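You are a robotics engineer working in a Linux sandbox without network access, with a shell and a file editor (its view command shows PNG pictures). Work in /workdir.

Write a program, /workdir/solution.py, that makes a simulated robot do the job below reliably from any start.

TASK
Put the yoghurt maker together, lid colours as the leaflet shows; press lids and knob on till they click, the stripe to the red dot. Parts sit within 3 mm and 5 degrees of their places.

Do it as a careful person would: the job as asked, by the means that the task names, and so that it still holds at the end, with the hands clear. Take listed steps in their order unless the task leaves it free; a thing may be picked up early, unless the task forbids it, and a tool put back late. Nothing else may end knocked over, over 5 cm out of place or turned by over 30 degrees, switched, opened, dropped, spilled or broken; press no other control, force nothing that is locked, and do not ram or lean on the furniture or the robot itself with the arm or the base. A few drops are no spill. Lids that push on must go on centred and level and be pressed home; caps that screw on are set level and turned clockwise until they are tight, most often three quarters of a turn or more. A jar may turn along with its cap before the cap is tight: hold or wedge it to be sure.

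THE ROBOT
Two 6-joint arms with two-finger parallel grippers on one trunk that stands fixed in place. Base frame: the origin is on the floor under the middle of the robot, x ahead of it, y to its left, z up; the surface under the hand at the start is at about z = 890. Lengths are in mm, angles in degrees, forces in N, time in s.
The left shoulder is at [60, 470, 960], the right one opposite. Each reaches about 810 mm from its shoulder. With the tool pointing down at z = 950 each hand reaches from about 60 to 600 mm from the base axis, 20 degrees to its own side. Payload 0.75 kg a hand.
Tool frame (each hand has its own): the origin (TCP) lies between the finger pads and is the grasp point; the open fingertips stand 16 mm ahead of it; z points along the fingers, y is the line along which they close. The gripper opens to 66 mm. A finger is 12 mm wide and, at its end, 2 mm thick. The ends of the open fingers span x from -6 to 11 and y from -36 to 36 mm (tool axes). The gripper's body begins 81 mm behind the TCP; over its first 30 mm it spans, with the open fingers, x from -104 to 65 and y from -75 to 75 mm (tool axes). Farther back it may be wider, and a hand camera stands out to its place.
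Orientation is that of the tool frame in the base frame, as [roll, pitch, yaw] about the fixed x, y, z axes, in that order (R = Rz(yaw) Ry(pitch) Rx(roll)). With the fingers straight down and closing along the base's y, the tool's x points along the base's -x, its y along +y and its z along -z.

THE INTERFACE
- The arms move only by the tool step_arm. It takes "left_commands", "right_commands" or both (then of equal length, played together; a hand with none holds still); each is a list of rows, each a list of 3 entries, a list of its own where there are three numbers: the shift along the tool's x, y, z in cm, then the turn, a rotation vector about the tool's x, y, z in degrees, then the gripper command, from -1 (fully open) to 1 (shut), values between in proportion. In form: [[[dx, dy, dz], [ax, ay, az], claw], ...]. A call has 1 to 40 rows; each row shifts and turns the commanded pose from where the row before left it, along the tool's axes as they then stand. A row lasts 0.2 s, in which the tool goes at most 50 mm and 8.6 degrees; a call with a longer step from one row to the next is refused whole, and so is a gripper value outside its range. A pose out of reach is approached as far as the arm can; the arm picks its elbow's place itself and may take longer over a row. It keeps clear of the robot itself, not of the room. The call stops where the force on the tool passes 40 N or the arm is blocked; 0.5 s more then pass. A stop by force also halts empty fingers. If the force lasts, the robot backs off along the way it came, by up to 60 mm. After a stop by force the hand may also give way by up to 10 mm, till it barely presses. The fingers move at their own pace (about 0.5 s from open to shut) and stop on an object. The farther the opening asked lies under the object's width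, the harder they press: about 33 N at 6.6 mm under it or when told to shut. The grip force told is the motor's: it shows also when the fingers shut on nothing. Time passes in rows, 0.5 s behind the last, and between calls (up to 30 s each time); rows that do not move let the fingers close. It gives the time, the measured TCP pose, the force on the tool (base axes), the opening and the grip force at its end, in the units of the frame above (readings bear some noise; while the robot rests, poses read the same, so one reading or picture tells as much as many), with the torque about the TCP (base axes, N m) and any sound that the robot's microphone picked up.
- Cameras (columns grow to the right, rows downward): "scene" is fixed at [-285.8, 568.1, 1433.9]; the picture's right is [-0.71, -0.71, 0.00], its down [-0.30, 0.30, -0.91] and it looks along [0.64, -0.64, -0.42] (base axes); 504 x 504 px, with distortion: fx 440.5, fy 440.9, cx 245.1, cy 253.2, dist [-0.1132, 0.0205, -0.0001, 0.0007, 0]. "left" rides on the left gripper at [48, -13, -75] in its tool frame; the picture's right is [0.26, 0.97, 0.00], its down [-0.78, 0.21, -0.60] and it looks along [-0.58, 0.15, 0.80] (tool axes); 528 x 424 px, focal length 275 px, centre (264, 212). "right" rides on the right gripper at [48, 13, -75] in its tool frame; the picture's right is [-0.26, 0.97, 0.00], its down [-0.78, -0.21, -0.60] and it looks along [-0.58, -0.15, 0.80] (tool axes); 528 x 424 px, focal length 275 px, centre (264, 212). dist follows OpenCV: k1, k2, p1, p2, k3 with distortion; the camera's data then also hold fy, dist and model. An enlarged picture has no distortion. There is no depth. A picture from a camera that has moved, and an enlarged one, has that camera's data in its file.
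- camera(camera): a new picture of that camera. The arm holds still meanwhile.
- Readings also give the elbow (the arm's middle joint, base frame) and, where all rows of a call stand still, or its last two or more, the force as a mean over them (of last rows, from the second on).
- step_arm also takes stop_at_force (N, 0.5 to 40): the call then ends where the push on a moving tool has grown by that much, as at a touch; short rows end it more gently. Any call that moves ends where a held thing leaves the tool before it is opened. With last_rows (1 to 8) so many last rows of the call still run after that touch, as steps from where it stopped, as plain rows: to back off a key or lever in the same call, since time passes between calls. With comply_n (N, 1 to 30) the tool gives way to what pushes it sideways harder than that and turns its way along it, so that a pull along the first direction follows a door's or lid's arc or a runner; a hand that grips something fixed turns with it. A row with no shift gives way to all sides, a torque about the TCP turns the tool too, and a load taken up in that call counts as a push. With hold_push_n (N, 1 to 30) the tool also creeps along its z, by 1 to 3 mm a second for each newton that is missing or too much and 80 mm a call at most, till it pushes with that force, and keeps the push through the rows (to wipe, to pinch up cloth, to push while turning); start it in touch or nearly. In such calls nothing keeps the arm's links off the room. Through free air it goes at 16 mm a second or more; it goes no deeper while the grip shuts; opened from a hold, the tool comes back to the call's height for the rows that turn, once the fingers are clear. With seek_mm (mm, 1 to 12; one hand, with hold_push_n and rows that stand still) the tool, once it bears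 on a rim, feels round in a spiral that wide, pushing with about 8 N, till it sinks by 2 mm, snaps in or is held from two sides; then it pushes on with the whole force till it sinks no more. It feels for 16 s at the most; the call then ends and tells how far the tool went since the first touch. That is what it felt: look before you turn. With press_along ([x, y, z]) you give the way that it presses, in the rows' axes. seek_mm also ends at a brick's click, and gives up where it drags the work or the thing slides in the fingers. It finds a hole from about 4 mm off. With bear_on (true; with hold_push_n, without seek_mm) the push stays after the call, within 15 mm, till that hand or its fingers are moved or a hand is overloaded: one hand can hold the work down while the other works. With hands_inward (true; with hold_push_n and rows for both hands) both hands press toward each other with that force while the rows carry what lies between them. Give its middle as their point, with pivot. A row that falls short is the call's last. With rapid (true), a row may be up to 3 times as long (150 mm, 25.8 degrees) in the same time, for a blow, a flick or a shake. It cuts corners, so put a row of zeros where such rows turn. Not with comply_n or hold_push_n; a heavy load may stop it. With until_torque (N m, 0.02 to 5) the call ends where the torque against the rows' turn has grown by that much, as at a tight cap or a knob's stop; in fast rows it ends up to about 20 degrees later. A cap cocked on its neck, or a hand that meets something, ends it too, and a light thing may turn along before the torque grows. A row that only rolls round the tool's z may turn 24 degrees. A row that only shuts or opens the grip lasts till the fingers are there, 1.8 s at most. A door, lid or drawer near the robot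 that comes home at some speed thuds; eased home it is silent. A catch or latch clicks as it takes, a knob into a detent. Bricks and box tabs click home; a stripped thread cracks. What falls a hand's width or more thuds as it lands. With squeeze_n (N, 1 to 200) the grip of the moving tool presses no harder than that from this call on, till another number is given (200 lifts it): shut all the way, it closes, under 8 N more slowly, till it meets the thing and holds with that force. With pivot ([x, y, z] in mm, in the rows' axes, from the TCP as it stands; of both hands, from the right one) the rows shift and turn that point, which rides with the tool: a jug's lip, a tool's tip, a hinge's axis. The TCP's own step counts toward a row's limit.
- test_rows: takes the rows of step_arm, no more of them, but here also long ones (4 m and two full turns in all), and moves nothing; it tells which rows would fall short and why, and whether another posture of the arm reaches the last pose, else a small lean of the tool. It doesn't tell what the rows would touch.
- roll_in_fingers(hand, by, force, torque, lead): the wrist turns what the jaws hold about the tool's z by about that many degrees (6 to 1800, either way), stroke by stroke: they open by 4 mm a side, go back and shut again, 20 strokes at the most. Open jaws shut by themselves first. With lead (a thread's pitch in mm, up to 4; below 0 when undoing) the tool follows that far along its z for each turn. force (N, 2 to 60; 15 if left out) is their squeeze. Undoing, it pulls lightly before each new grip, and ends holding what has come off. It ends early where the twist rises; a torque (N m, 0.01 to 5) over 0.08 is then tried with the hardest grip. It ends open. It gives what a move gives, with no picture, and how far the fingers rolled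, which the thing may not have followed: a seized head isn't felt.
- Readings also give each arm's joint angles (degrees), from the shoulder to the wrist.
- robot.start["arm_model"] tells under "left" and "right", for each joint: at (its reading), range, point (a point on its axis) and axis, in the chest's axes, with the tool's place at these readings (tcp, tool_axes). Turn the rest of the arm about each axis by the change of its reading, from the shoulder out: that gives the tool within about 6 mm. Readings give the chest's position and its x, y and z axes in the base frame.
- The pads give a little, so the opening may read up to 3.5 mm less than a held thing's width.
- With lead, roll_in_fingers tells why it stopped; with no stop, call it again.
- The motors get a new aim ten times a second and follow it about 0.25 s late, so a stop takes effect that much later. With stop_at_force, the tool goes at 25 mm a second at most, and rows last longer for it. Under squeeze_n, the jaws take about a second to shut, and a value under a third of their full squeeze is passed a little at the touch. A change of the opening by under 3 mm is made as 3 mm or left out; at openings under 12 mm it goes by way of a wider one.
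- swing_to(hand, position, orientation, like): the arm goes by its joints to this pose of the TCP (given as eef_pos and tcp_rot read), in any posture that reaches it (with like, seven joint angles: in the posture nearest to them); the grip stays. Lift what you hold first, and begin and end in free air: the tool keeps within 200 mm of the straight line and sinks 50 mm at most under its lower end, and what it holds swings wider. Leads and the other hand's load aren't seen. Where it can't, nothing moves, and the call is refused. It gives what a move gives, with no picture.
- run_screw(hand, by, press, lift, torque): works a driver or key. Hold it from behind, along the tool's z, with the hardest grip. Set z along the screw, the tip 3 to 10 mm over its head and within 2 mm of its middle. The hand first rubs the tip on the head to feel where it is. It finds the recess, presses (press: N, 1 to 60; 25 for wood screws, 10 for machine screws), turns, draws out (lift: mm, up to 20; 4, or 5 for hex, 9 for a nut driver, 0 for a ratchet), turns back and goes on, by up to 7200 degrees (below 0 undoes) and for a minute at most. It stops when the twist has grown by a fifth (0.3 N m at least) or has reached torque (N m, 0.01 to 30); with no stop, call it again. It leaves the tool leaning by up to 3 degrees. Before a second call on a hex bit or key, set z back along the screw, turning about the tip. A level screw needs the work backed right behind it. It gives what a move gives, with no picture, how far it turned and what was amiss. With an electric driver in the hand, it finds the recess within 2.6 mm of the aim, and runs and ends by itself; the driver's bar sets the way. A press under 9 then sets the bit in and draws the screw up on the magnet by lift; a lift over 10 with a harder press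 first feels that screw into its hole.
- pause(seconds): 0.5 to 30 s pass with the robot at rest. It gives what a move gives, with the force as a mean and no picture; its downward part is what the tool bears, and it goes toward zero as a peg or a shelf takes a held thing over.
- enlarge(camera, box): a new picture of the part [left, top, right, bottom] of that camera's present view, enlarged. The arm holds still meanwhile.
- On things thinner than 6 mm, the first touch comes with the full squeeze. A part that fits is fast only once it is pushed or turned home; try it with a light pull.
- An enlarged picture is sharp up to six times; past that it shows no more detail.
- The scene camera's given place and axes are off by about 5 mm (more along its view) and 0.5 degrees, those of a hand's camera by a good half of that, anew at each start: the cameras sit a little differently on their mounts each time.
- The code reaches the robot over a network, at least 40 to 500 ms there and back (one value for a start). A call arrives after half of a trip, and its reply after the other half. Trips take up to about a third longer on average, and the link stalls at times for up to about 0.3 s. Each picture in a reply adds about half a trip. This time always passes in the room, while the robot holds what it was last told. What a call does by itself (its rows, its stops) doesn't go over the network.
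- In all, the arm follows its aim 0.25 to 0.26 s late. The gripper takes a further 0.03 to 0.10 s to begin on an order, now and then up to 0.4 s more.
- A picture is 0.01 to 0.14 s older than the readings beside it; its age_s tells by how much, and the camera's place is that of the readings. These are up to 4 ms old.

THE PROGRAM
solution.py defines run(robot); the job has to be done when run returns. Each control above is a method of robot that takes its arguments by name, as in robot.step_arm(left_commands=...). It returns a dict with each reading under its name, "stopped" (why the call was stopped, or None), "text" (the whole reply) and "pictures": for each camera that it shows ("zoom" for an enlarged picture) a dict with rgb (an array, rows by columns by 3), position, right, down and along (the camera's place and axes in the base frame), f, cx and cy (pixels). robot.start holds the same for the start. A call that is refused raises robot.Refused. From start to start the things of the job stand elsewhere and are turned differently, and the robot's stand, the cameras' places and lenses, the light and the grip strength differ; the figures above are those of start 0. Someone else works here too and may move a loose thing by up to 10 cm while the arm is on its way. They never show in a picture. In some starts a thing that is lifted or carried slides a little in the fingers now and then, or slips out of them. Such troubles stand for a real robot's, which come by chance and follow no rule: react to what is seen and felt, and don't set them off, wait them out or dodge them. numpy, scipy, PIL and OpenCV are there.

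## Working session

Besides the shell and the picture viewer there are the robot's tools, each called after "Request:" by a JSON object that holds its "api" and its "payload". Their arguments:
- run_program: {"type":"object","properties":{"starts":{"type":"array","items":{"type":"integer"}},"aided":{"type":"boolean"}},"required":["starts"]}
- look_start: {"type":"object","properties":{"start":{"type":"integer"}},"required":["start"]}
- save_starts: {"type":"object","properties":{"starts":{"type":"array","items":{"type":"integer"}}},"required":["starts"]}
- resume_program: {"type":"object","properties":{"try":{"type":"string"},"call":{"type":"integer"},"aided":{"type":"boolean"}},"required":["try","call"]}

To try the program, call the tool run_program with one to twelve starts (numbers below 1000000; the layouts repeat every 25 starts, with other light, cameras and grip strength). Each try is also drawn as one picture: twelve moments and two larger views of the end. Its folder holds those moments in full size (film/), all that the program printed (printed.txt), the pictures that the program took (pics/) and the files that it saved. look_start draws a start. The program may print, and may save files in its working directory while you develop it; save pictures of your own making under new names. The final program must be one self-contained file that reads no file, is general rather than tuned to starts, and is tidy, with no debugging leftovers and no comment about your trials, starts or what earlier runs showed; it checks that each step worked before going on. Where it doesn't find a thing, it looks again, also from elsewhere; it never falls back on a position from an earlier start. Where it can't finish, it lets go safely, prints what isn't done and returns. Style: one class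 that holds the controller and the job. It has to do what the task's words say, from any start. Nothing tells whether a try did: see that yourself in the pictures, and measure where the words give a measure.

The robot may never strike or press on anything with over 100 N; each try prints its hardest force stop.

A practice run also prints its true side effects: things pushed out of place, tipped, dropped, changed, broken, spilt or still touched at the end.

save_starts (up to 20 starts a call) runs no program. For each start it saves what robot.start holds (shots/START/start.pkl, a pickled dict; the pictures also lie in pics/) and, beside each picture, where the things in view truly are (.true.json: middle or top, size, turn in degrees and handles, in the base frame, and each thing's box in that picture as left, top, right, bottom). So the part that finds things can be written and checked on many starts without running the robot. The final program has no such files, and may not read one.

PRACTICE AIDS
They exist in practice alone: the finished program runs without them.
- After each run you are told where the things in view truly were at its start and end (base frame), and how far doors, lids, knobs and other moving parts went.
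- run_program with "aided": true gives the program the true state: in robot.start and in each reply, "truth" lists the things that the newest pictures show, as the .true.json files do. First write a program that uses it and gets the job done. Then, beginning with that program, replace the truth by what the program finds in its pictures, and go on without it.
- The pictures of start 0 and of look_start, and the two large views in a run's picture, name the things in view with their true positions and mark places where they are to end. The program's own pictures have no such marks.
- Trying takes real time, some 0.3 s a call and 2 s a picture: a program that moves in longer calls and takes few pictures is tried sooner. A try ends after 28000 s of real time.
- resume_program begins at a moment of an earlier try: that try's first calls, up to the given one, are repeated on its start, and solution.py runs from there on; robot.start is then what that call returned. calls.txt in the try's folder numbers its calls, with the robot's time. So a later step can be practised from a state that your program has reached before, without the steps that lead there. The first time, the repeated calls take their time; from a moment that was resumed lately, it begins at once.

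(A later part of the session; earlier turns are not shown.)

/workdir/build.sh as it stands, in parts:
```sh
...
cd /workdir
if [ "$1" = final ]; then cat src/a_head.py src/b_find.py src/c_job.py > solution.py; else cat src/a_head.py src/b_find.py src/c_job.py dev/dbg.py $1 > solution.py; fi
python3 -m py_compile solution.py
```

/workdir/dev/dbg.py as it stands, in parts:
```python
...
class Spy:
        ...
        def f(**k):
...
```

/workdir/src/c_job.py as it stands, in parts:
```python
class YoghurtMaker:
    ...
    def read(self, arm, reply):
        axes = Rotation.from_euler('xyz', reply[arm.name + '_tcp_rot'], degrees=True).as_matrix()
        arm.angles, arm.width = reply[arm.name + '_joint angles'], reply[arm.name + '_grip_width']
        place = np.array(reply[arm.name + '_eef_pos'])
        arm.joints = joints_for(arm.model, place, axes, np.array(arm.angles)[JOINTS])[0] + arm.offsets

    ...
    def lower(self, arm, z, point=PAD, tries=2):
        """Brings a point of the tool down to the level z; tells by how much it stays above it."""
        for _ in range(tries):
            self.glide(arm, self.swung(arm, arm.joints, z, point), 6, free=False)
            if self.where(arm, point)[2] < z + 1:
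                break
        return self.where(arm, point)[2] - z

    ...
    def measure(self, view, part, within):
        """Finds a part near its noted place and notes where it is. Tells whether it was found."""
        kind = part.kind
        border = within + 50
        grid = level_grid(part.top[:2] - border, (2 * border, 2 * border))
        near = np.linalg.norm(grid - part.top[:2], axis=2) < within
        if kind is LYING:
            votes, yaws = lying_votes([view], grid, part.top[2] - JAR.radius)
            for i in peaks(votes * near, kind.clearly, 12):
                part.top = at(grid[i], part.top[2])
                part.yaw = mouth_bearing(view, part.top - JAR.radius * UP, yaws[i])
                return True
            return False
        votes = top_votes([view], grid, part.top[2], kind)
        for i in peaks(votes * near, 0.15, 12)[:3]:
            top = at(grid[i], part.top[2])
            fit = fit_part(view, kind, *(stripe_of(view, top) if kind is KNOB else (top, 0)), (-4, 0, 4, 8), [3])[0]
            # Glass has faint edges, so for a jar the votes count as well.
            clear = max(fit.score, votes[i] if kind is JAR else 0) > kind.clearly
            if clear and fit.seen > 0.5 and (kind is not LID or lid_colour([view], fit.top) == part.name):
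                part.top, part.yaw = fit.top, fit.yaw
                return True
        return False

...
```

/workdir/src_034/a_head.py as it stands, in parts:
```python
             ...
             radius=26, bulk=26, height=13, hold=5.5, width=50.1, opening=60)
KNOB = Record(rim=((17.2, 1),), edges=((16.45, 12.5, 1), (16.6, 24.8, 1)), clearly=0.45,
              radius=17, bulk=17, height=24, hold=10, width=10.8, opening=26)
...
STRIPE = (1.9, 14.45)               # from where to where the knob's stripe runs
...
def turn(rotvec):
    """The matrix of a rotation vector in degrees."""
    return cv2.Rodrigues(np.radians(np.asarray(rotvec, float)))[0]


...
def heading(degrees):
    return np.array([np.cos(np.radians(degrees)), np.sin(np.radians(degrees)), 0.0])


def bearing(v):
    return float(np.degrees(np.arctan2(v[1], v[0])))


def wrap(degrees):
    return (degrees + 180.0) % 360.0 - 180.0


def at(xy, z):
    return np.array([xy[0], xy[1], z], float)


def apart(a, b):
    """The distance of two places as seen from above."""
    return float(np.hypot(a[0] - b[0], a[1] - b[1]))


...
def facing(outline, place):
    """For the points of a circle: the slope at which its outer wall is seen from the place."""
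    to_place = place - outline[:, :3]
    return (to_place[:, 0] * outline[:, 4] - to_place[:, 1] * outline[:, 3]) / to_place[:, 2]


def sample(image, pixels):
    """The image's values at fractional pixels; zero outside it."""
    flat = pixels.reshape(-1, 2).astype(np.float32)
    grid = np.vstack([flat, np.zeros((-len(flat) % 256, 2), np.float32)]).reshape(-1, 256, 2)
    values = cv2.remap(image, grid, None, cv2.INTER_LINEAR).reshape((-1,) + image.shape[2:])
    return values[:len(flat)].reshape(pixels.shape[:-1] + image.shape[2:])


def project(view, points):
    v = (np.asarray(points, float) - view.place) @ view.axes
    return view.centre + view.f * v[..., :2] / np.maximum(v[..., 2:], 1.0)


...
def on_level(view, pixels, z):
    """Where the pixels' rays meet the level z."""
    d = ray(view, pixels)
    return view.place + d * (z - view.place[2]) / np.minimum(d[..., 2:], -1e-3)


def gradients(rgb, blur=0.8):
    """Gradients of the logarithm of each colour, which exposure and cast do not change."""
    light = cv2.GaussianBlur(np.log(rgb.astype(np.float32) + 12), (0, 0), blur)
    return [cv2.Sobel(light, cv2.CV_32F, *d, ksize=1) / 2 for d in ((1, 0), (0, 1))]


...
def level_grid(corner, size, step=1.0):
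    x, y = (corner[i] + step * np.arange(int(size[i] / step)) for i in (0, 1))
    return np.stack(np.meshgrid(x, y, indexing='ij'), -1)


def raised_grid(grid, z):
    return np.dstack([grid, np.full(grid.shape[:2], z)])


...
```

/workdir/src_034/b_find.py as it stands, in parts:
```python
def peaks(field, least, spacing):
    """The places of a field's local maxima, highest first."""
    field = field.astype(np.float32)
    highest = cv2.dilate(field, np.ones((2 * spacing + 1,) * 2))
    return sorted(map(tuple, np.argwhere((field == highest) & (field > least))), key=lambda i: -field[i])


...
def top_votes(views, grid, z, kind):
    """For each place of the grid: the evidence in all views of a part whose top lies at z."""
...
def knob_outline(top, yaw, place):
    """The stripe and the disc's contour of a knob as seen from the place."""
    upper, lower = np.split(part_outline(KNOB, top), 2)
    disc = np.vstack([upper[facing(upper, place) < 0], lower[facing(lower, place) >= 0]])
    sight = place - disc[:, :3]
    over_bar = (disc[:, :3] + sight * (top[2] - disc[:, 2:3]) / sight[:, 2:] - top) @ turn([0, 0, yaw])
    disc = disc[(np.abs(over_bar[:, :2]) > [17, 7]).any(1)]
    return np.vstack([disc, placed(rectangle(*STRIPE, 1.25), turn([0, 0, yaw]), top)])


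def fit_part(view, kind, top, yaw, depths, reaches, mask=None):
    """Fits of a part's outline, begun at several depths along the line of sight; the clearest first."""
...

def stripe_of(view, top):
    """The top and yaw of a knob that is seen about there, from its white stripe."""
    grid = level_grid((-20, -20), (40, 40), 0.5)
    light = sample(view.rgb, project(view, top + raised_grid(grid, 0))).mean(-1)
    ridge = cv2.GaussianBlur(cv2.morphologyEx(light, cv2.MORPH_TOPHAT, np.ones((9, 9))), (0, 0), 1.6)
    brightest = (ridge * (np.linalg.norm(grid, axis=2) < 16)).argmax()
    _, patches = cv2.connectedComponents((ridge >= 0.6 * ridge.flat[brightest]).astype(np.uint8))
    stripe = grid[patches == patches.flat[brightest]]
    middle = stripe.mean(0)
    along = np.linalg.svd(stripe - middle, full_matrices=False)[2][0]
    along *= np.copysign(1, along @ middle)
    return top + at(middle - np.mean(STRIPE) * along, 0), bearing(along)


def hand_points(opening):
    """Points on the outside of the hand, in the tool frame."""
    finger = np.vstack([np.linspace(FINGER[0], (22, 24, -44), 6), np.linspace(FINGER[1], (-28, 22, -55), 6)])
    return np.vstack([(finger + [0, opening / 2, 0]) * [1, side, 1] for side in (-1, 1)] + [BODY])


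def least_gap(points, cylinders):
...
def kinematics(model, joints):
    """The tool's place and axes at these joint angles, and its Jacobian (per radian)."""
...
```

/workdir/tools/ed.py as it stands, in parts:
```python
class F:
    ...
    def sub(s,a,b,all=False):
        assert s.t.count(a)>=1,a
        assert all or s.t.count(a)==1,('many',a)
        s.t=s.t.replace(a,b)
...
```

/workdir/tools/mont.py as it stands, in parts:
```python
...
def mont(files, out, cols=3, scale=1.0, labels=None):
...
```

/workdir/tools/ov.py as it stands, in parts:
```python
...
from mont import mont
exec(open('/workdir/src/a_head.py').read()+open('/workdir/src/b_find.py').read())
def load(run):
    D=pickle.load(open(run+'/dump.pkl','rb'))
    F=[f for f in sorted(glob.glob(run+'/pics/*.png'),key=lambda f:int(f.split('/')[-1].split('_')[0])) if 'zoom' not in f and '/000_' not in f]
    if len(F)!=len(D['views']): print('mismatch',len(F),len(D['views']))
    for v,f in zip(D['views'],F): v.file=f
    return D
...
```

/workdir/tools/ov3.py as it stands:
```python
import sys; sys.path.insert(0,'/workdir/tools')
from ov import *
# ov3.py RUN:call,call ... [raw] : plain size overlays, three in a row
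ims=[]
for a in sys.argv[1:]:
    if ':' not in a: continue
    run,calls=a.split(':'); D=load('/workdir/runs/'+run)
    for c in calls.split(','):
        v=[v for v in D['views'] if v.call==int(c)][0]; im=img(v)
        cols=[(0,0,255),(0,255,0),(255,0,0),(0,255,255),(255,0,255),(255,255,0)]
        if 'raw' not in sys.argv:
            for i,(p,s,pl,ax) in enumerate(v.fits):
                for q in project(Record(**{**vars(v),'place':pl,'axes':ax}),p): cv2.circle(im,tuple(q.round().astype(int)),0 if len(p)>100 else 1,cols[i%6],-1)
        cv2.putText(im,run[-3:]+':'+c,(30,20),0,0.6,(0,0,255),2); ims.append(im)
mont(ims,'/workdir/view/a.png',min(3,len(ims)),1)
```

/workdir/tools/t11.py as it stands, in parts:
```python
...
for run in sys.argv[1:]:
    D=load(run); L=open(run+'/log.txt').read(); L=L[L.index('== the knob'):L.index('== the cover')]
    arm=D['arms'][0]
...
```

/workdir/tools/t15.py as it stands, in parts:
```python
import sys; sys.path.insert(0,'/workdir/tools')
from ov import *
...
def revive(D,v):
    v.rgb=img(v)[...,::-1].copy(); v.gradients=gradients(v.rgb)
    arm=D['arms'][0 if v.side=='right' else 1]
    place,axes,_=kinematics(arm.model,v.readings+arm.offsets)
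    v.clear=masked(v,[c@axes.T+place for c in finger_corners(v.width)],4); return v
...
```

```bash
cd /workdir && python3 - <<'E'
import sys; sys.path.insert(0,'/workdir/tools')
from ed import *
with F('src/a_head.py') as f:
    f.sub("edges=((16.45, 12.5, 1), (16.6, 24.8, 1)), clearly=0.45","edges=((16.45, 12.5, 0), (16.6, 24.8, 0)), clearly=0.5")
with F('src/b_find.py') as f:
    f.sub('''"""The stripe and the disc's contour of a knob as seen from the place."""''','''"""The stripe of a knob and those edges of its disc that are seen from the place."""''')
    f.sub("disc = np.vstack([upper[facing(upper, place) < 0], lower[facing(lower, place) >= 0]])","disc = np.vstack([upper, lower[facing(lower, place) >= 0]])")
    f.sub('''    """The top and yaw of a knob that is seen about there, from its white stripe."""
    grid = level_grid((-20, -20), (40, 40), 0.5)
    light = sample(view.rgb, project(view, top + raised_grid(grid, 0))).mean(-1)
''','''    """The two ways (top and yaw) in which a knob about there may lie under its white stripe."""
    grid = level_grid((-38, -38), (76, 76), 0.5)
    light = np.log(sample(view.rgb, project(view, top + raised_grid(grid, 0))).mean(-1) + 12)
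''')
    f.sub("(np.linalg.norm(grid, axis=2) < 16)).argmax()","(np.linalg.norm(grid, axis=2) < 26)).argmax()")
    f.sub('''    along *= np.copysign(1, along @ middle)
    return top + at(middle - np.mean(STRIPE) * along, 0), bearing(along)
''','''    return [(top + at(middle - np.mean(STRIPE) * way, 0), bearing(way)) for way in (along, -along)]
''')
with F('src/c_job.py') as f:
    f.sub('''            fit = fit_part(view, kind, *(stripe_of(view, top) if kind is KNOB else (top, 0)), (-4, 0, 4, 8), [3])[0]
''','''            guesses = stripe_of(view, top) if kind is KNOB else [(top, 0)]
            fit = max((fit_part(view, kind, *guess, (-4, 0, 4, 8), [3])[0] for guess in guesses), key=lambda f: f.score)
''')
E
cat > /tmp/k3.py <<'E'
import sys; sys.path.insert(0,'/workdir/tools')
from t15 import *
from multiprocessing import Pool
cv2.setNumThreads(1)
S=pickle.load(open('/tmp/kset.pkl','rb'))
def one(s):
    run,c,top,v,true,ok=s; v.gradients=gradients(v.rgb)
    lvl=918. if top[2]<935 else 945.
    t=on_level(v,project(v,top),lvl); out=[]
    for dz in (-5,0,4):
        t0=at(t,lvl+dz)
        border=95; grid=level_grid(t0[:2]-border,(2*border,2*border)); near=np.linalg.norm(grid-t0[:2],axis=2)<(45 if lvl<930 else 15)
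        votes=top_votes([v],grid,t0[2],KNOB); res=None
        for n,i in enumerate(peaks(votes*near,0.15,12)[:3]):
            F=sorted((fit_part(v,KNOB,*g,(-4,0,4,8),[3])[0] for g in stripe_of(v,at(grid[i],t0[2]))),key=lambda f:-f.score)
            if F[0].score>0.5: res=(F[0].score,F[1].score,F[0].top[2]-lvl,apart(on_level(v,project(v,F[0].top),lvl),t),n,wrap(F[0].yaw-true[2]-90) if true is not None else 0); break
        out.append(res or (0,0,0,0,9,0))
    return run,c,ok,np.degrees(np.arccos(-v.axes[2,2])),lvl,np.array(out)
R=Pool().map(one,S)
np.set_printoptions(precision=2,suppress=True,linewidth=200)
for name,sel in (('tilted',lambda r:r[4]<930 and r[3]<25),('upright',lambda r:r[4]<930 and r[3]>=25),('in base',lambda r:r[4]>930)):
    A=np.array([r[5] for r in R if r[2] and sel(r)]).reshape(-1,6)
    print(name,len(A)); print(np.percentile(A,[0,5,50,95,100],axis=0).T)
for r in R:
    if not r[2] or (r[5][:,0]<0.58).any() or (r[5][:,3]>3).any() or (r[5][:,2]<-5).any() and r[3]>25: print(r[:5],r[5].tolist().__repr__()[:0],r[5][:,[0,2,3,5]].round(2).tolist())
E
python3 /tmp/k3.py
```

```text
tilted 147
[[ 0.68  0.72  0.76  0.81  0.84]
 [ 0.3   0.31  0.35  0.41  0.42]
 [-4.73 -2.9   0.6   4.19  6.96]
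 [ 0.02  0.03  0.14  0.4   0.65]
 [ 0.    0.    0.    0.    0.  ]
 [ 0.    0.    0.    0.8   1.35]]
upright 240
[[ 0.6   0.64  0.69  0.76  0.78]
 [ 0.22  0.26  0.29  0.33  0.35]
 [-1.02  0.57  2.27  3.86  6.21]
 [ 0.01  0.04  0.15  1.01  1.5 ]
 [ 0.    0.    0.    0.    0.  ]
 [-0.77 -0.03  0.    0.73  1.27]]
in base 93
[[ 0.    0.    0.    0.29  0.77]
 [ 0.    0.    0.    0.11  0.34]
 [-0.03  0.    0.    0.    1.72]
 [ 0.    0.    0.    0.04  0.25]
 [ 0.    5.4   9.    9.    9.  ]
 [ 0.    0.    0.    0.    0.  ]]
('026_start1', 626, True, np.float64(36.980134065270974), 945.0)  [[0, 0, 0, 0], [0, 0, 0, 0], [0, 0, 0, 0]]
('026_start2', 546, True, np.float64(36.8146945664013), 945.0)  [[0.77, 1.19, 0.25, 0.0], [0.0, 0.0, 0.0, 0.0], [0.0, 0.0, 0.0, 0.0]]
('026_start4', 658, True, np.float64(37.06464358127302), 945.0)  [[0, 0, 0, 0], [0, 0, 0, 0], [0, 0, 0, 0]]
('026_start5', 608, True, np.float64(36.895162364655825), 945.0)  [[0, 0, 0, 0], [0, 0, 0, 0], [0, 0, 0, 0]]
('027_start10', 622, True, np.float64(36.08117872746694), 945.0)  [[0, 0, 0, 0], [0, 0, 0, 0], [0, 0, 0, 0]]
('027_start11', 571, True, np.float64(37.7633652992539), 945.0)  [[0, 0, 0, 0], [0, 0, 0, 0], [0, 0, 0, 0]]
('027_start6', 591, True, np.float64(37.90186861696651), 945.0)  [[0, 0, 0, 0], [0, 0, 0, 0], [0, 0, 0, 0]]
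('027_start8', 688, False, np.float64(29.745368583685313), 918.0)  [[0.65, 0.75, 1.57, 0.0], [0.65, 2.3, 1.63, 0.0], [0.65, 2.33, 1.63, 0.0]]
('027_start8', 707, False, np.float64(28.619270168301288), 918.0)  [[0.62, 0.93, 0.92, 0.0], [0.63, 2.83, 1.02, 0.0], [0.63, 2.9, 1.02, 0.0]]
('027_start8', 1062, False, np.float64(29.787496989734073), 918.0)  [[0, 0, 0, 0], [0, 0, 0, 0], [0, 0, 0, 0]]
('027_start8', 1080, False, np.float64(28.815020036000014), 918.0)  [[0.62, 0.95, 0.52, 0.0], [0.0, 0.0, 0.0, 0.0], [0.0, 0.0, 0.0, 0.0]]
('027_start8', 1098, False, np.float64(28.789131572923417), 918.0)  [[0.61, 1.47, 0.7, 0.0], [0.62, 1.93, 0.69, 0.0], [0.62, 1.99, 0.7, 0.0]]
('027_start8', 1116, False, np.float64(28.90102525751322), 918.0)  [[0, 0, 0, 0], [0, 0, 0, 0], [0, 0, 0, 0]]
('027_start8', 1134, False, np.float64(29.29893566640935), 918.0)  [[0.63, 1.36, 0.67, 0.0], [0.63, 1.77, 0.69, 0.0], [0.63, 1.86, 0.69, 0.0]]
('028_start12', 501, True, np.float64(36.721842724925956), 945.0)  [[0, 0, 0, 0], [0, 0, 0, 0], [0, 0, 0, 0]]
('028_start7', 554, True, np.float64(36.76217638242491), 945.0)  [[0, 0, 0, 0], [0, 0, 0, 0], [0, 0, 0, 0]]
('032_start0', 536, True, np.float64(37.9054618196405), 945.0)  [[0, 0, 0, 0], [0, 0, 0, 0], [0, 0, 0, 0]]
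('032_start13', 506, True, np.float64(36.8887352542892), 945.0)  [[0, 0, 0, 0], [0, 0, 0, 0], [0, 0, 0, 0]]
('032_start14', 467, False, np.float64(30.75891649632488), 918.0)  [[0.73, -1.43, 2.75, 0.0], [0.73, -1.34, 2.76, 0.0], [0.73, -1.14, 2.75, 0.0]]
('032_start14', 485, False, np.float64(8.94677895449368), 918.0)  [[0.76, -1.12, 3.44, 0.0], [0.77, 0.71, 3.53, 0.0], [0.76, 0.91, 3.44, 0.0]]
('032_start14', 501, False, np.float64(8.993678487772904), 918.0)  [[0.74, -2.26, 20.81, 0.0], [0.74, -1.93, 20.83, 0.0], [0.74, -1.97, 20.8, 0.0]]
('032_start14', 574, True, np.float64(37.07463836964031), 945.0)  [[0, 0, 0, 0], [0, 0, 0, 0], [0, 0, 0, 0]]
('032_start15', 571, True, np.float64(37.70614084083074), 945.0)  [[0, 0, 0, 0], [0, 0, 0, 0], [0, 0, 0, 0]]
('032_start16', 572, True, np.float64(37.08603254933833), 945.0)  [[0, 0, 0, 0], [0, 0, 0, 0], [0, 0, 0, 0]]
('032_start8', 566, True, np.float64(37.18098744444536), 945.0)  [[0, 0, 0, 0], [0, 0, 0, 0], [0, 0, 0, 0]]
('035_start118', 673, True, np.float64(37.28937172386938), 945.0)  [[0, 0, 0, 0], [0, 0, 0, 0], [0, 0, 0, 0]]
('035_start119', 534, True, np.float64(36.691653038559956), 945.0)  [[0, 0, 0, 0], [0, 0, 0, 0], [0, 0, 0, 0]]
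('035_start123', 522, True, np.float64(37.3382039901819), 945.0)  [[0, 0, 0, 0], [0, 0, 0, 0], [0, 0, 0, 0]]
('035_start125', 534, True, np.float64(36.73698469088244), 945.0)  [[0, 0, 0, 0], [0, 0, 0, 0], [0, 0, 0, 0]]
('036_start218', 587, True, np.float64(37.46184061462899), 945.0)  [[0, 0, 0, 0], [0, 0, 0, 0], [0, 0, 0, 0]]
('036_start219', 573, True, np.float64(37.22117547078273), 945.0)  [[0, 0, 0, 0], [0, 0, 0, 0], [0, 0, 0, 0]]
('036_start227', 512, True, np.float64(37.51537241948774), 945.0)  [[0, 0, 0, 0], [0, 0, 0, 0], [0, 0, 0, 0]]
('036_start228', 536, True, np.float64(37.40777086020817), 945.0)  [[0, 0, 0, 0], [0, 0, 0, 0], [0, 0, 0, 0]]
('036_start229', 585, True, np.float64(36.933297655420574), 945.0)  [[0, 0, 0, 0], [0, 0, 0, 0], [0, 0, 0, 0]]
('036_start230', 535, True, np.float64(37.19576827454034), 945.0)  [[0, 0, 0, 0], [0, 0, 0, 0], [0, 0, 0, 0]]
('036_start231', 529, False, np.float64(42.30260804506039), 918.0)  [[0.75, 0.91, 4.58, 0.0], [0.75, 1.17, 4.6, 0.0], [0.75, 1.23, 4.6, 0.0]]
('036_start231', 578, True, np.float64(37.41821667924295), 945.0)  [[0, 0, 0, 0], [0, 0, 0, 0], [0, 0, 0, 0]]
('036_start232', 700, True, np.float64(37.222438168927326), 945.0)  [[0, 0, 0, 0], [0, 0, 0, 0], [0, 0, 0, 0]]
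('036_start234', 531, True, np.float64(38.39061362923559), 945.0)  [[0, 0, 0, 0], [0, 0, 0, 0], [0, 0, 0, 0]]
('036_start236', 568, True, np.float64(36.54332383300168), 945.0)  [[0, 0, 0, 0], [0, 0, 0, 0], [0, 0, 0, 0]]
('036_start237', 542, True, np.float64(36.71286569759872), 945.0)  [[0.0, 0.0, 0.0, 0.0], [0.77, 0.59, 0.09, 0.0], [0.0, 0.0, 0.0, 0.0]]
```

```bash
cd /workdir && cat > /tmp/k4.py <<'E'
import sys; sys.path.insert(0,'/workdir/tools')
from t15 import *
S=pickle.load(open('/tmp/kset.pkl','rb')); ims=[]
for run,c,top,v,true,ok in S:
    if (run,c) in (('036_start229',585),('036_start219',573),('027_start8',1062),('027_start8',1116)):
        grid = level_grid((-38, -38), (76, 76), 0.5)
        rgb=sample(v.rgb, project(v, top + raised_grid(grid, 0)))
        light = np.log(rgb.mean(-1) + 12)
        ridge = cv2.GaussianBlur(cv2.morphologyEx(light, cv2.MORPH_TOPHAT, np.ones((9, 9))), (0, 0), 1.6)
        ims+=[cv2.resize(rgb[...,::-1],(380,380)),cv2.resize(cv2.cvtColor(np.clip(ridge*250,0,255).astype(np.uint8),cv2.COLOR_GRAY2BGR),(380,380))]
mont(ims,'/workdir/view/a.png',4,1)
E
python3 /tmp/k4.py
```

```text
(no output)
```

View /workdir/view/a.png

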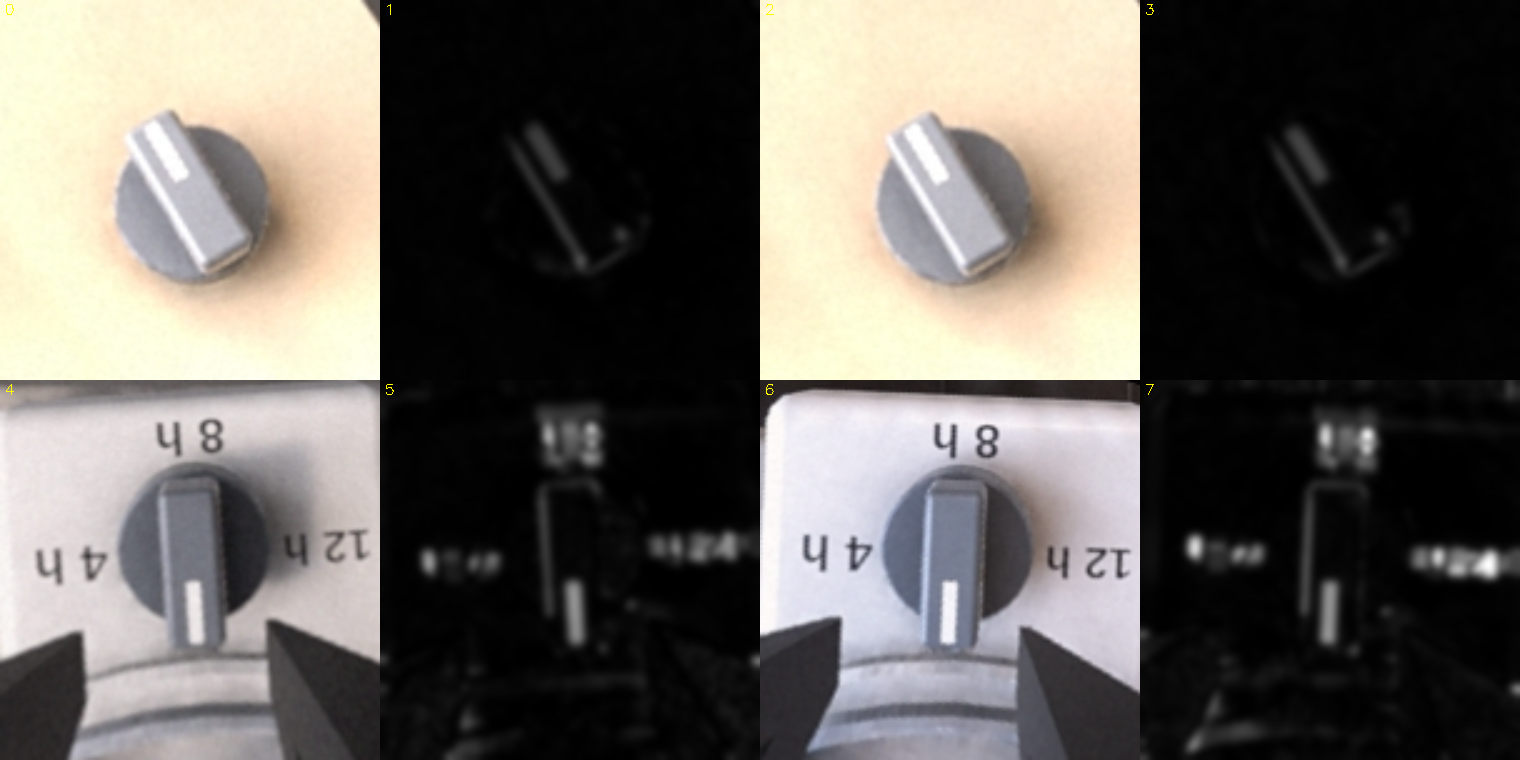

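```bash
cd /workdir && python3 - <<'E'
import re
p='src/b_find.py'; s=open(p).read()
a=s.index('def stripe_of'); b=s.index('def hand_points')
s=s[:a]+'''def stripe_of(view, top):
    """The two ways (top and yaw) in which a knob about there may lie under its white stripe."""
    grid = level_grid((-38, -38), (76, 76), 0.5)
    light = np.log(sample(view.rgb, project(view, top + raised_grid(grid, 0))).mean(-1) + 12)

    def mean_over(image, yaw, half_length, half_width):
        patch = np.abs(level_grid((-9, -9), (18.5, 18.5), 0.5) @ turn([0, 0, yaw])[:2, :2])
        weights = np.clip(0.5 + 2 * ([half_length, half_width] - patch), 0, 1).prod(-1)
        return cv2.filter2D(image, -1, weights / weights.sum())

    def match(yaw):
        bar, squares = mean_over(light, yaw, 7.5, 4), mean_over(light ** 2, yaw, 7.5, 4)
        return (mean_over(light, yaw, np.ptp(STRIPE) / 2, 1.25) - bar) / np.sqrt(squares - bar ** 2 + 0.03 ** 2)

    matches = np.array([match(yaw) for yaw in range(0, 180, 6)]) * (np.linalg.norm(grid, axis=2) < 30)
    step, *i = np.unravel_index(matches.argmax(), matches.shape)
    return [(top + at(grid[tuple(i)], 0) - np.mean(STRIPE) * heading(yaw), yaw) for yaw in (6 * step, 6 * step - 180)]


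'''+s[b:]
open(p,'w').write(s)
E
time python3 /tmp/k3.py
```

```text
tilted 147
[[ 0.68  0.72  0.76  0.81  0.83]
 [ 0.3   0.31  0.35  0.41  0.42]
 [-4.65 -2.86  0.61  4.12  6.97]
 [ 0.    0.04  0.14  0.39  0.63]
 [ 0.    0.    0.    0.    0.  ]
 [-0.07  0.    0.    0.8   1.32]]
upright 240
[[ 0.62  0.64  0.7   0.76  0.77]
 [ 0.21  0.26  0.29  0.33  0.34]
 [-1.03  0.55  2.24  3.7   6.57]
 [ 0.01  0.05  0.16  1.    1.5 ]
 [ 0.    0.    0.    0.    0.  ]
 [-0.68 -0.03  0.    0.7   1.24]]
in base 93
[[ 0.73  0.76  0.78  0.82  0.82]
 [ 0.28  0.3   0.33  0.35  0.36]
 [-3.78 -0.69  1.3   3.54  4.38]
 [ 0.01  0.03  0.11  0.48  0.74]
 [ 0.    0.    0.    0.    0.  ]
 [ 0.    0.    0.    0.    0.  ]]
('027_start8', 688, False, np.float64(29.745368583685313), 918.0)  [[0.64, 0.69, 1.63, 0.0], [0.64, 1.01, 1.63, 0.0], [0.64, 1.18, 1.64, 0.0]]
('027_start8', 707, False, np.float64(28.619270168301288), 918.0)  [[0.63, 0.91, 0.93, 0.0], [0.64, 2.76, 1.03, 0.0], [0.64, 2.81, 1.03, 0.0]]
('027_start8', 1062, False, np.float64(29.787496989734073), 918.0)  [[0.61, 1.16, 1.15, 0.0], [0.61, 1.54, 1.17, 0.0], [0.61, 1.61, 1.17, 0.0]]
('027_start8', 1080, False, np.float64(28.815020036000014), 918.0)  [[0.61, 0.96, 0.54, 0.0], [0.62, 2.93, 0.56, 0.0], [0.62, 1.48, 0.55, 0.0]]
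('027_start8', 1098, False, np.float64(28.789131572923417), 918.0)  [[0.62, 1.48, 0.65, 0.0], [0.63, 1.95, 0.65, 0.0], [0.63, 2.0, 0.65, 0.0]]
('027_start8', 1116, False, np.float64(28.90102525751322), 918.0)  [[0.59, -0.14, 0.63, 0.0], [0.59, 4.24, 0.38, 0.0], [0.59, 5.75, 0.35, 0.0]]
('027_start8', 1134, False, np.float64(29.29893566640935), 918.0)  [[0.63, 1.3, 0.69, 0.0], [0.63, 1.71, 0.71, 0.0], [0.63, 1.76, 0.71, 0.0]]
('032_start14', 467, False, np.float64(30.75891649632488), 918.0)  [[0.73, -1.42, 2.75, 0.0], [0.73, -0.35, 2.75, 0.0], [0.73, -1.14, 2.75, 0.0]]
('032_start14', 485, False, np.float64(8.94677895449368), 918.0)  [[0.76, -1.4, 3.47, 0.0], [0.77, 0.73, 3.53, 0.0], [0.77, 0.73, 3.54, 0.0]]
('032_start14', 501, False, np.float64(8.993678487772904), 918.0)  [[0.74, -2.27, 20.82, 0.0], [0.74, -1.93, 20.83, 0.0], [0.74, -1.91, 20.83, 0.0]]
('036_start231', 529, False, np.float64(42.30260804506039), 918.0)  [[0.75, 0.91, 4.58, 0.0], [0.75, 1.16, 4.6, 0.0], [0.75, 1.24, 4.61, 0.0]]
real	0m49.043s
user	1m33.583s
sys	0m1.414s
```

```bash
cd /workdir && cat > /tmp/k5.py <<'E'
import sys,re,glob; sys.path.insert(0,'/workdir/tools')
from t15 import *
from multiprocessing import Pool
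cv2.setNumThreads(1)
def vec(s): return np.array(list(map(float,s.split())))
def one(log):
    run=log.rsplit('/',1)[0]; T=open(log).read()
    if '== the knob' not in T: return []
    T=T[T.index('== the knob'):]; T=T.split('== the cover')[0]
    D=load(run); arm=D['arms'][0]; out=[]
    for l in T.split('\n'):
        m=re.match(r'\[(\d+) \d+\]  load \[(.*?)\] d \[(.*?)\]',l)
        if not m: continue
        c=int(m[1]); old=vec(m[2]); prior=old-vec(m[3])
        V=[v for v in D['views'] if v.call==c]
        if not V: continue
        v=revive(D,V[0]); place,axes,_=kinematics(arm.model,v.readings+arm.offsets)
        fits=fit_part(v,KNOB,place+axes@prior,bearing(-axes[:,0]),range(-5,21,5),(3,10))
        fits=[f for f in fits if f.score>0.3 and abs((f.top-place)@axes[:,1])<2.5]
        t=re.search(r'TRUE imer knob \[([-\d.]+), ([-\d.]+)\].*z \[([-\d.]+), ([-\d.]+)\]',l)
        out.append((run[-12:],c,old,axes.T@(fits[0].top-place) if fits else np.full(3,99),fits[0].score if fits else 0))
    return out
R=sum(Pool().map(one,[l for l in sorted(glob.glob('/workdir/runs/03*/log.txt'))+sorted(glob.glob('/workdir/runs/02[678]*/log.txt'))]),[])
np.set_printoptions(precision=2,suppress=True,linewidth=200)
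d=np.array([r[3]-r[2] for r in R]); print(len(R)); print(np.percentile(d,[0,5,50,95,100],axis=0).T, np.percentile([r[4] for r in R],[0,5,50]))
for r in R:
    if np.abs(r[3]-r[2])[:2].max()>0.7: print(r)
# repeatability between successive looks
for k in (2,3):
    dd=np.array([b[k]-a[k] for a,b in zip(R,R[1:]) if a[0]==b[0]]); print('step',np.median(np.abs(dd),0),np.percentile(np.abs(dd),90,axis=0))
E
python3 /tmp/k5.py
```

```text
149
[[-0.73 -0.3   0.04  0.44  0.76]
 [-0.5  -0.19  0.08  0.34  0.45]
 [-2.   -1.02  0.01  0.83  3.42]] [0.68 0.72 0.75]
('036_start218', 580, array([1.43, 0.59, 4.78]), array([2.19, 0.71, 2.78]), 0.7637519233569772)
('s/026_start2', 521, array([2.2 , 0.37, 3.05]), array([1.47, 0.12, 6.47]), 0.7310442555837151)
step [0.22 0.07 0.38] [0.55 0.22 1.2 ]
step [0.22 0.07 0.49] [0.5  0.22 1.18]
```

```bash
cd /workdir && cat /tmp/sc.py; python3 /tmp/sc.py 2>&1 | tail -30; grep -n "measure yoghurt" runs/036_start235/log.txt | tail -8 | cut -c1-200
```

```text
import glob,re,numpy as np,collections
R=collections.defaultdict(list)
for log in sorted(glob.glob('/workdir/runs/0[23]*/log.txt')):
    run=log.split('/')[-2]
    if int(run[:3])<26: continue
    step=''
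    for l in open(log):
        if '== ' in l: step=l.split('== ')[1].strip()
        k='jar' if step.startswith('jar') else 'lid' if step.endswith('lid') else step.split()[-1] if step else ''
        m=re.search(r'\] +(measure|load) .*?((?: \d\.\d\d)+) (TRUE|$)',l.rstrip('\n')+(' ' if 'TRUE' not in l else ''))
        if m and 'LYING' not in l:
            s=list(map(float,m[2].split())); s=s[:4] if m[1]=='measure' else s
            R[(m[1],k)].append((max(s),run[:3]+'_'+run.split('start')[1],int(l[1:].split()[0]),'False' in l))
for k,v in R.items():
    s=np.array([x[0] for x in v]); print(k,len(v),'pct 1/5/50',np.percentile(s,[1,5,50]).round(2),'low:',' '.join('%.2f%s@%s:%d'%(x[0],'F'*x[3],x[1],x[2]) for x in sorted(v)[:14] if x[0]<0.5 and x[1]!='036_235'))
('measure', 'near') 81 pct 1/5/50 [0.38 0.47 0.58] low: 0.16F@036_227:17 0.43@030_3:17 0.45@036_219:17 0.47@032_13:17 0.47@035_119:16 0.48@031_10:17 0.48@031_2:16 0.49@036_232:17
('measure', 'jar') 733 pct 1/5/50 [0.24 0.53 0.7 ] low: 0.02F@031_2:136 0.09@033_5:291 0.13@033_5:293 0.20F@030_1:321 0.20F@036_236:70 0.38@032_0:90 0.39@032_0:92 0.43@032_0:111
('load', 'jar') 487 pct 1/5/50 [0.44 0.49 0.69] low: 0.35@035_118:239 0.42@035_118:226 0.42@035_119:227 0.43@035_119:247 0.44@028_12:219 0.44@035_119:237 0.44@035_119:254 0.45@035_119:215 0.45@035_119:217 0.45@035_119:219 0.45@035_119:245 0.46@028_12:214 0.46@035_118:222 0.46@035_118:232
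('measure', 'lid') 575 pct 1/5/50 [0.69 0.75 0.83] low: 0.11F@032_0:381 0.19F@028_8:265 0.33F@032_16:459
('load', 'lid') 443 pct 1/5/50 [0.74 0.77 0.84] low: 
('measure', 'cover') 72 pct 1/5/50 [0.36 0.46 0.72] low: 0.33F@036_234:581 0.37F@036_234:608 0.38F@036_234:562 0.39F@036_234:558
('load', 'cover') 48 pct 1/5/50 [0.46 0.5  0.66] low: 0.46@036_234:545 0.47@032_8:579 0.49@036_234:552
('measure', 'knob') 12 pct 1/5/50 [0.66 0.66 0.68] low: 
('load', 'knob') 6 pct 1/5/50 [0.74 0.74 0.75] low: 
154:[262 539]  measure yoghurt jar  False [ 511.93 -264.88  961.13] d [0. 0. 0.] 0.24 0.20 0.21 0.19 TRUE ghurt jar [515.0, -265.0] yaw -90.0 tilt 0 z [894.0, 962.0]
157:[279 577]  measure yoghurt jar LYING 88 False [ 519. -258.  944.] d [0. 0. 0.]  TRUE ghurt jar [515.0, -265.0] yaw -90.0 tilt 0 z [894.0, 962.0]
160:[295 614]  measure yoghurt jar LYING 88 False [330. -55. 944.] d [0. 0. 0.]  TRUE ghurt jar [420.0, -24.0] yaw -67.0 tilt 0 z [926.0, 994.0]
165:[323 675]  measure yoghurt jar  False [ 511. -264.  962.] d [0. 0. 0.] 0.27 0.29 0.26 0.25 0.10 0.08 0.21 0.24 TRUE ghurt jar [515.0, -265.0] yaw -90.0 tilt 0 z [894.0, 962.0]
168:[340 709]  measure yoghurt jar  True [ 511.84 -265.15  961.1 ] d [-0.16 -0.15 -0.9 ] 0.48 0.49 0.49 0.46 TRUE ghurt jar [515.0, -265.0] yaw -90.0 tilt 0 z [894.0, 962.0]
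169:[342 712]  measure yoghurt jar  False [ 511.84 -265.15  961.1 ] d [0. 0. 0.] 0.09 0.09 0.12 0.21 TRUE ghurt jar [515.0, -265.0] yaw -90.0 tilt 0 z [894.0, 962.0]
172:[359 746]  measure yoghurt jar  True [ 511.97 -264.88  961.13] d [-0.03  1.12 -0.87] 0.71 0.71 0.71 0.71 TRUE ghurt jar [515.0, -265.0] yaw -90.0 tilt 0 z [894.0, 962.0]
173:[361 748]  measure yoghurt jar  False [ 511.97 -264.88  961.13] d [0. 0. 0.] 0.13 0.12 0.24 0.23 0.07 0.08 0.11 0.21 TRUE ghurt jar [515.0, -265.0] yaw -90.0 tilt 0 z [894.0, 962.0]
```

```bash
cd /workdir && sed -n 10,24p runs/036_start227/log.txt | cut -c1-220; sed -n 145,185p runs/036_start235/log.txt | cut -c1-200; python3 tools/ov3.py 036_start235:262,340,342,359,361 036_start227:17 raw
```

```text
[10 21]  base (array([512.36,  -8.88, 934.84]), 5.0, array([ 0.05, -0.01])) 0.92 0.62 ('TRUE', array([510.93,  -7.91]), 4.0)
[10 21]  base (array([512.36,  -8.88, 934.84]), 5.0, array([ 0.06, -0.  ])) 0.62 ('TRUE', array([510.93,  -7.91]), 4.0)
[10 21]  calib [-0.11  0.79 -1.23  0.46  0.55  0.97] [512.02  -8.84 936.  ] lens [-1.4   2.3  -2.12]
[10 21] == drawing the base near
[12 23]  base (array([512.35,  -8.73, 935.95]), 4.9, array([0.08, 0.12])) 0.90 0.64 ('TRUE', array([510.93,  -7.91]), 4.0)
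[12 23]  base (array([512.35,  -8.73, 935.95]), 4.9, array([0.08, 0.12])) 0.64 ('TRUE', array([510.93,  -7.91]), 4.0)
[12 23]  calib [-0.11  0.81 -1.28  0.43  0.55  0.98] [512.24  -8.76 936.  ] lens [-1.4   2.31 -2.12]
[15 26]  measure base  True [511.95  -8.24 936.53] d [-0.29  0.52  0.53] 0.58 0.58 0.58 0.57 TRUE aker base [481.0, -10.0] yaw -86.0 tilt 0 z [890.0, 936.0]
[16 28]   #NEWPLACE yoghurt maker base [539.0, -28.0, 913.0] -88.0 0
[17 28]  measure base  False [511.95  -8.24 936.53] d [0. 0. 0.] 0.13 0.16 0.15 0.14 TRUE aker base [539.0, -28.0] yaw -88.0 tilt 0 z [890.0, 936.0]
[17 28] !! SETBACK RuntimeError: the part is not where it was seen
[21 33]  base None 0.08 ('TRUE', array([568.98, -26.95]), 2.0)
[21 33]  base (array([569.98, -27.49, 936.08]), 3.0, array([ 0.05, -0.03])) 0.63 ('TRUE', array([568.98, -26.95]), 2.0)
[21 33]  calib [-0.11  0.83 -1.3   0.43  0.57  0.97] [569.99 -27.49 936.  ] lens [-1.4   2.31 -2.12]
[24 37]  measure base  True [569.4  -27.33 934.82] d [-0.59  0.15 -1.18] 0.58 0.58 0.58 0.58 TRUE aker base [539.0, -28.0] yaw -88.0 tilt 0 z [890.0, 936.0]
[237 490]  release foot [ 482.96 -129.58  923.35]
[241 497]  base (array([480.1 , -58.25, 936.  ]), 2.6, array([-0., -0.])) 0.70 ('TRUE', array([482.98, -56.95]), 2.0)
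[241 497]  measure yoghurt jar  True [ 483.04 -129.84  992.35] d [-1.42 -0.49  1.02] 0.73 0.73 0.73 0.72 TRUE ghurt jar [486.0, -129.0] yaw -70.0 tilt 0 z [926.0, 994.0]
[241 497]  spot [ -0.34 -71.64] -2.6340080375339103
[241 497] == jar 4
[244 503]  measure yoghurt jar LYING 92 False [331. -92. 944.] d [0. 0. 0.]  TRUE ghurt jar [420.0, -24.0] yaw -67.0 tilt 0 z [926.0, 994.0]
[244 503] !! SETBACK RuntimeError: the part is not where it was seen
[257 526] survey right {'blue': [(511, -436)], 'orange': [(431, -267)], 'green': [(431, -436)], 'black': [(431, -351)], 'knob': [(513, -349)], 'jar': [(512, -266)]}
[260 536]  measure yoghurt jar  True [ 511.93 -264.88  961.13] d [-0.07  1.12 -0.87] 0.71 0.71 0.71 0.70 TRUE ghurt jar [515.0, -265.0] yaw -90.0 tilt 0 z [894.0, 962.0]
[262 539]  measure yoghurt jar  False [ 511.93 -264.88  961.13] d [0. 0. 0.] 0.24 0.20 0.21 0.19 TRUE ghurt jar [515.0, -265.0] yaw -90.0 tilt 0 z [894.0, 962.0]
[262 539] !! SETBACK RuntimeError: the part is not where it was seen
[276 564] survey right {'blue': [(511, -435)], 'orange': [(431, -266)], 'green': [(431, -436)], 'black': [(431, -350)], 'knob': [(512, -348)], 'jar': [(519, -258, 'L')]}
[279 577]  measure yoghurt jar LYING 88 False [ 519. -258.  944.] d [0. 0. 0.]  TRUE ghurt jar [515.0, -265.0] yaw -90.0 tilt 0 z [894.0, 962.0]
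[279 577] !! SETBACK RuntimeError: the part is not where it was seen
[292 600] survey right {'orange': [(432, -267)], 'blue': [(512, -436)], 'black': [(431, -351)], 'green': [(432, -436)], 'knob': [(513, -348)], 'jar': [(330, -55, 'L')]}
[295 614]  measure yoghurt jar LYING 88 False [330. -55. 944.] d [0. 0. 0.]  TRUE ghurt jar [420.0, -24.0] yaw -67.0 tilt 0 z [926.0, 994.0]
[295 614] !! SETBACK RuntimeError: the part is not where it was seen
[308 637] survey right {'blue': [(511, -436)], 'orange': [(431, -266)], 'green': [(431, -436)], 'black': [(431, -351)], 'knob': [(513, -349)], 'jar': []}
[308 637] !! SETBACK RuntimeError: no jar is in sight
[320 665] survey right {'blue': [(511, -435)], 'orange': [(431, -266)], 'green': [(431, -436)], 'black': [(431, -351)], 'knob': [(512, -348)], 'jar': [(511, -264)]}
[323 675]  measure yoghurt jar  False [ 511. -264.  962.] d [0. 0. 0.] 0.27 0.29 0.26 0.25 0.10 0.08 0.21 0.24 TRUE ghurt jar [515.0, -265.0] yaw -90.0 tilt 0 z [894.0, 962.0]
[323 675] !! SETBACK RuntimeError: the part is not where it was seen
[337 700] survey right {'orange': [(432, -267)], 'blue': [(512, -436)], 'black': [(431, -351)], 'green': [(431, -436)], 'knob': [(513, -348)], 'jar': [(512, -265)]}
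[340 709]  measure yoghurt jar  True [ 511.84 -265.15  961.1 ] d [-0.16 -0.15 -0.9 ] 0.48 0.49 0.49 0.46 TRUE ghurt jar [515.0, -265.0] yaw -90.0 tilt 0 z [894.0, 962.0]
[342 712]  measure yoghurt jar  False [ 511.84 -265.15  961.1 ] d [0. 0. 0.] 0.09 0.09 0.12 0.21 TRUE ghurt jar [515.0, -265.0] yaw -90.0 tilt 0 z [894.0, 962.0]
[342 712] !! SETBACK RuntimeError: the part is not where it was seen
[356 736] survey right {'orange': [(431, -266)], 'blue': [(511, -436)], 'green': [(432, -436)], 'black': [(432, -351)], 'knob': [(513, -349)], 'jar': [(512, -266)]}
[359 746]  measure yoghurt jar  True [ 511.97 -264.88  961.13] d [-0.03  1.12 -0.87] 0.71 0.71 0.71 0.71 TRUE ghurt jar [515.0, -265.0] yaw -90.0 tilt 0 z [894.0, 962.0]
[361 748]  measure yoghurt jar  False [ 511.97 -264.88  961.13] d [0. 0. 0.] 0.13 0.12 0.24 0.23 0.07 0.08 0.11 0.21 TRUE ghurt jar [515.0, -265.0] yaw -90.0 tilt 0 z [894.0, 962.0]
[361 748] !! SETBACK RuntimeError: the part is not where it was seen
[364 756] end cpu 60.552734145 ('black', 'green', 'blue', 'purple', 'red', 'orange', 'yellow')
```

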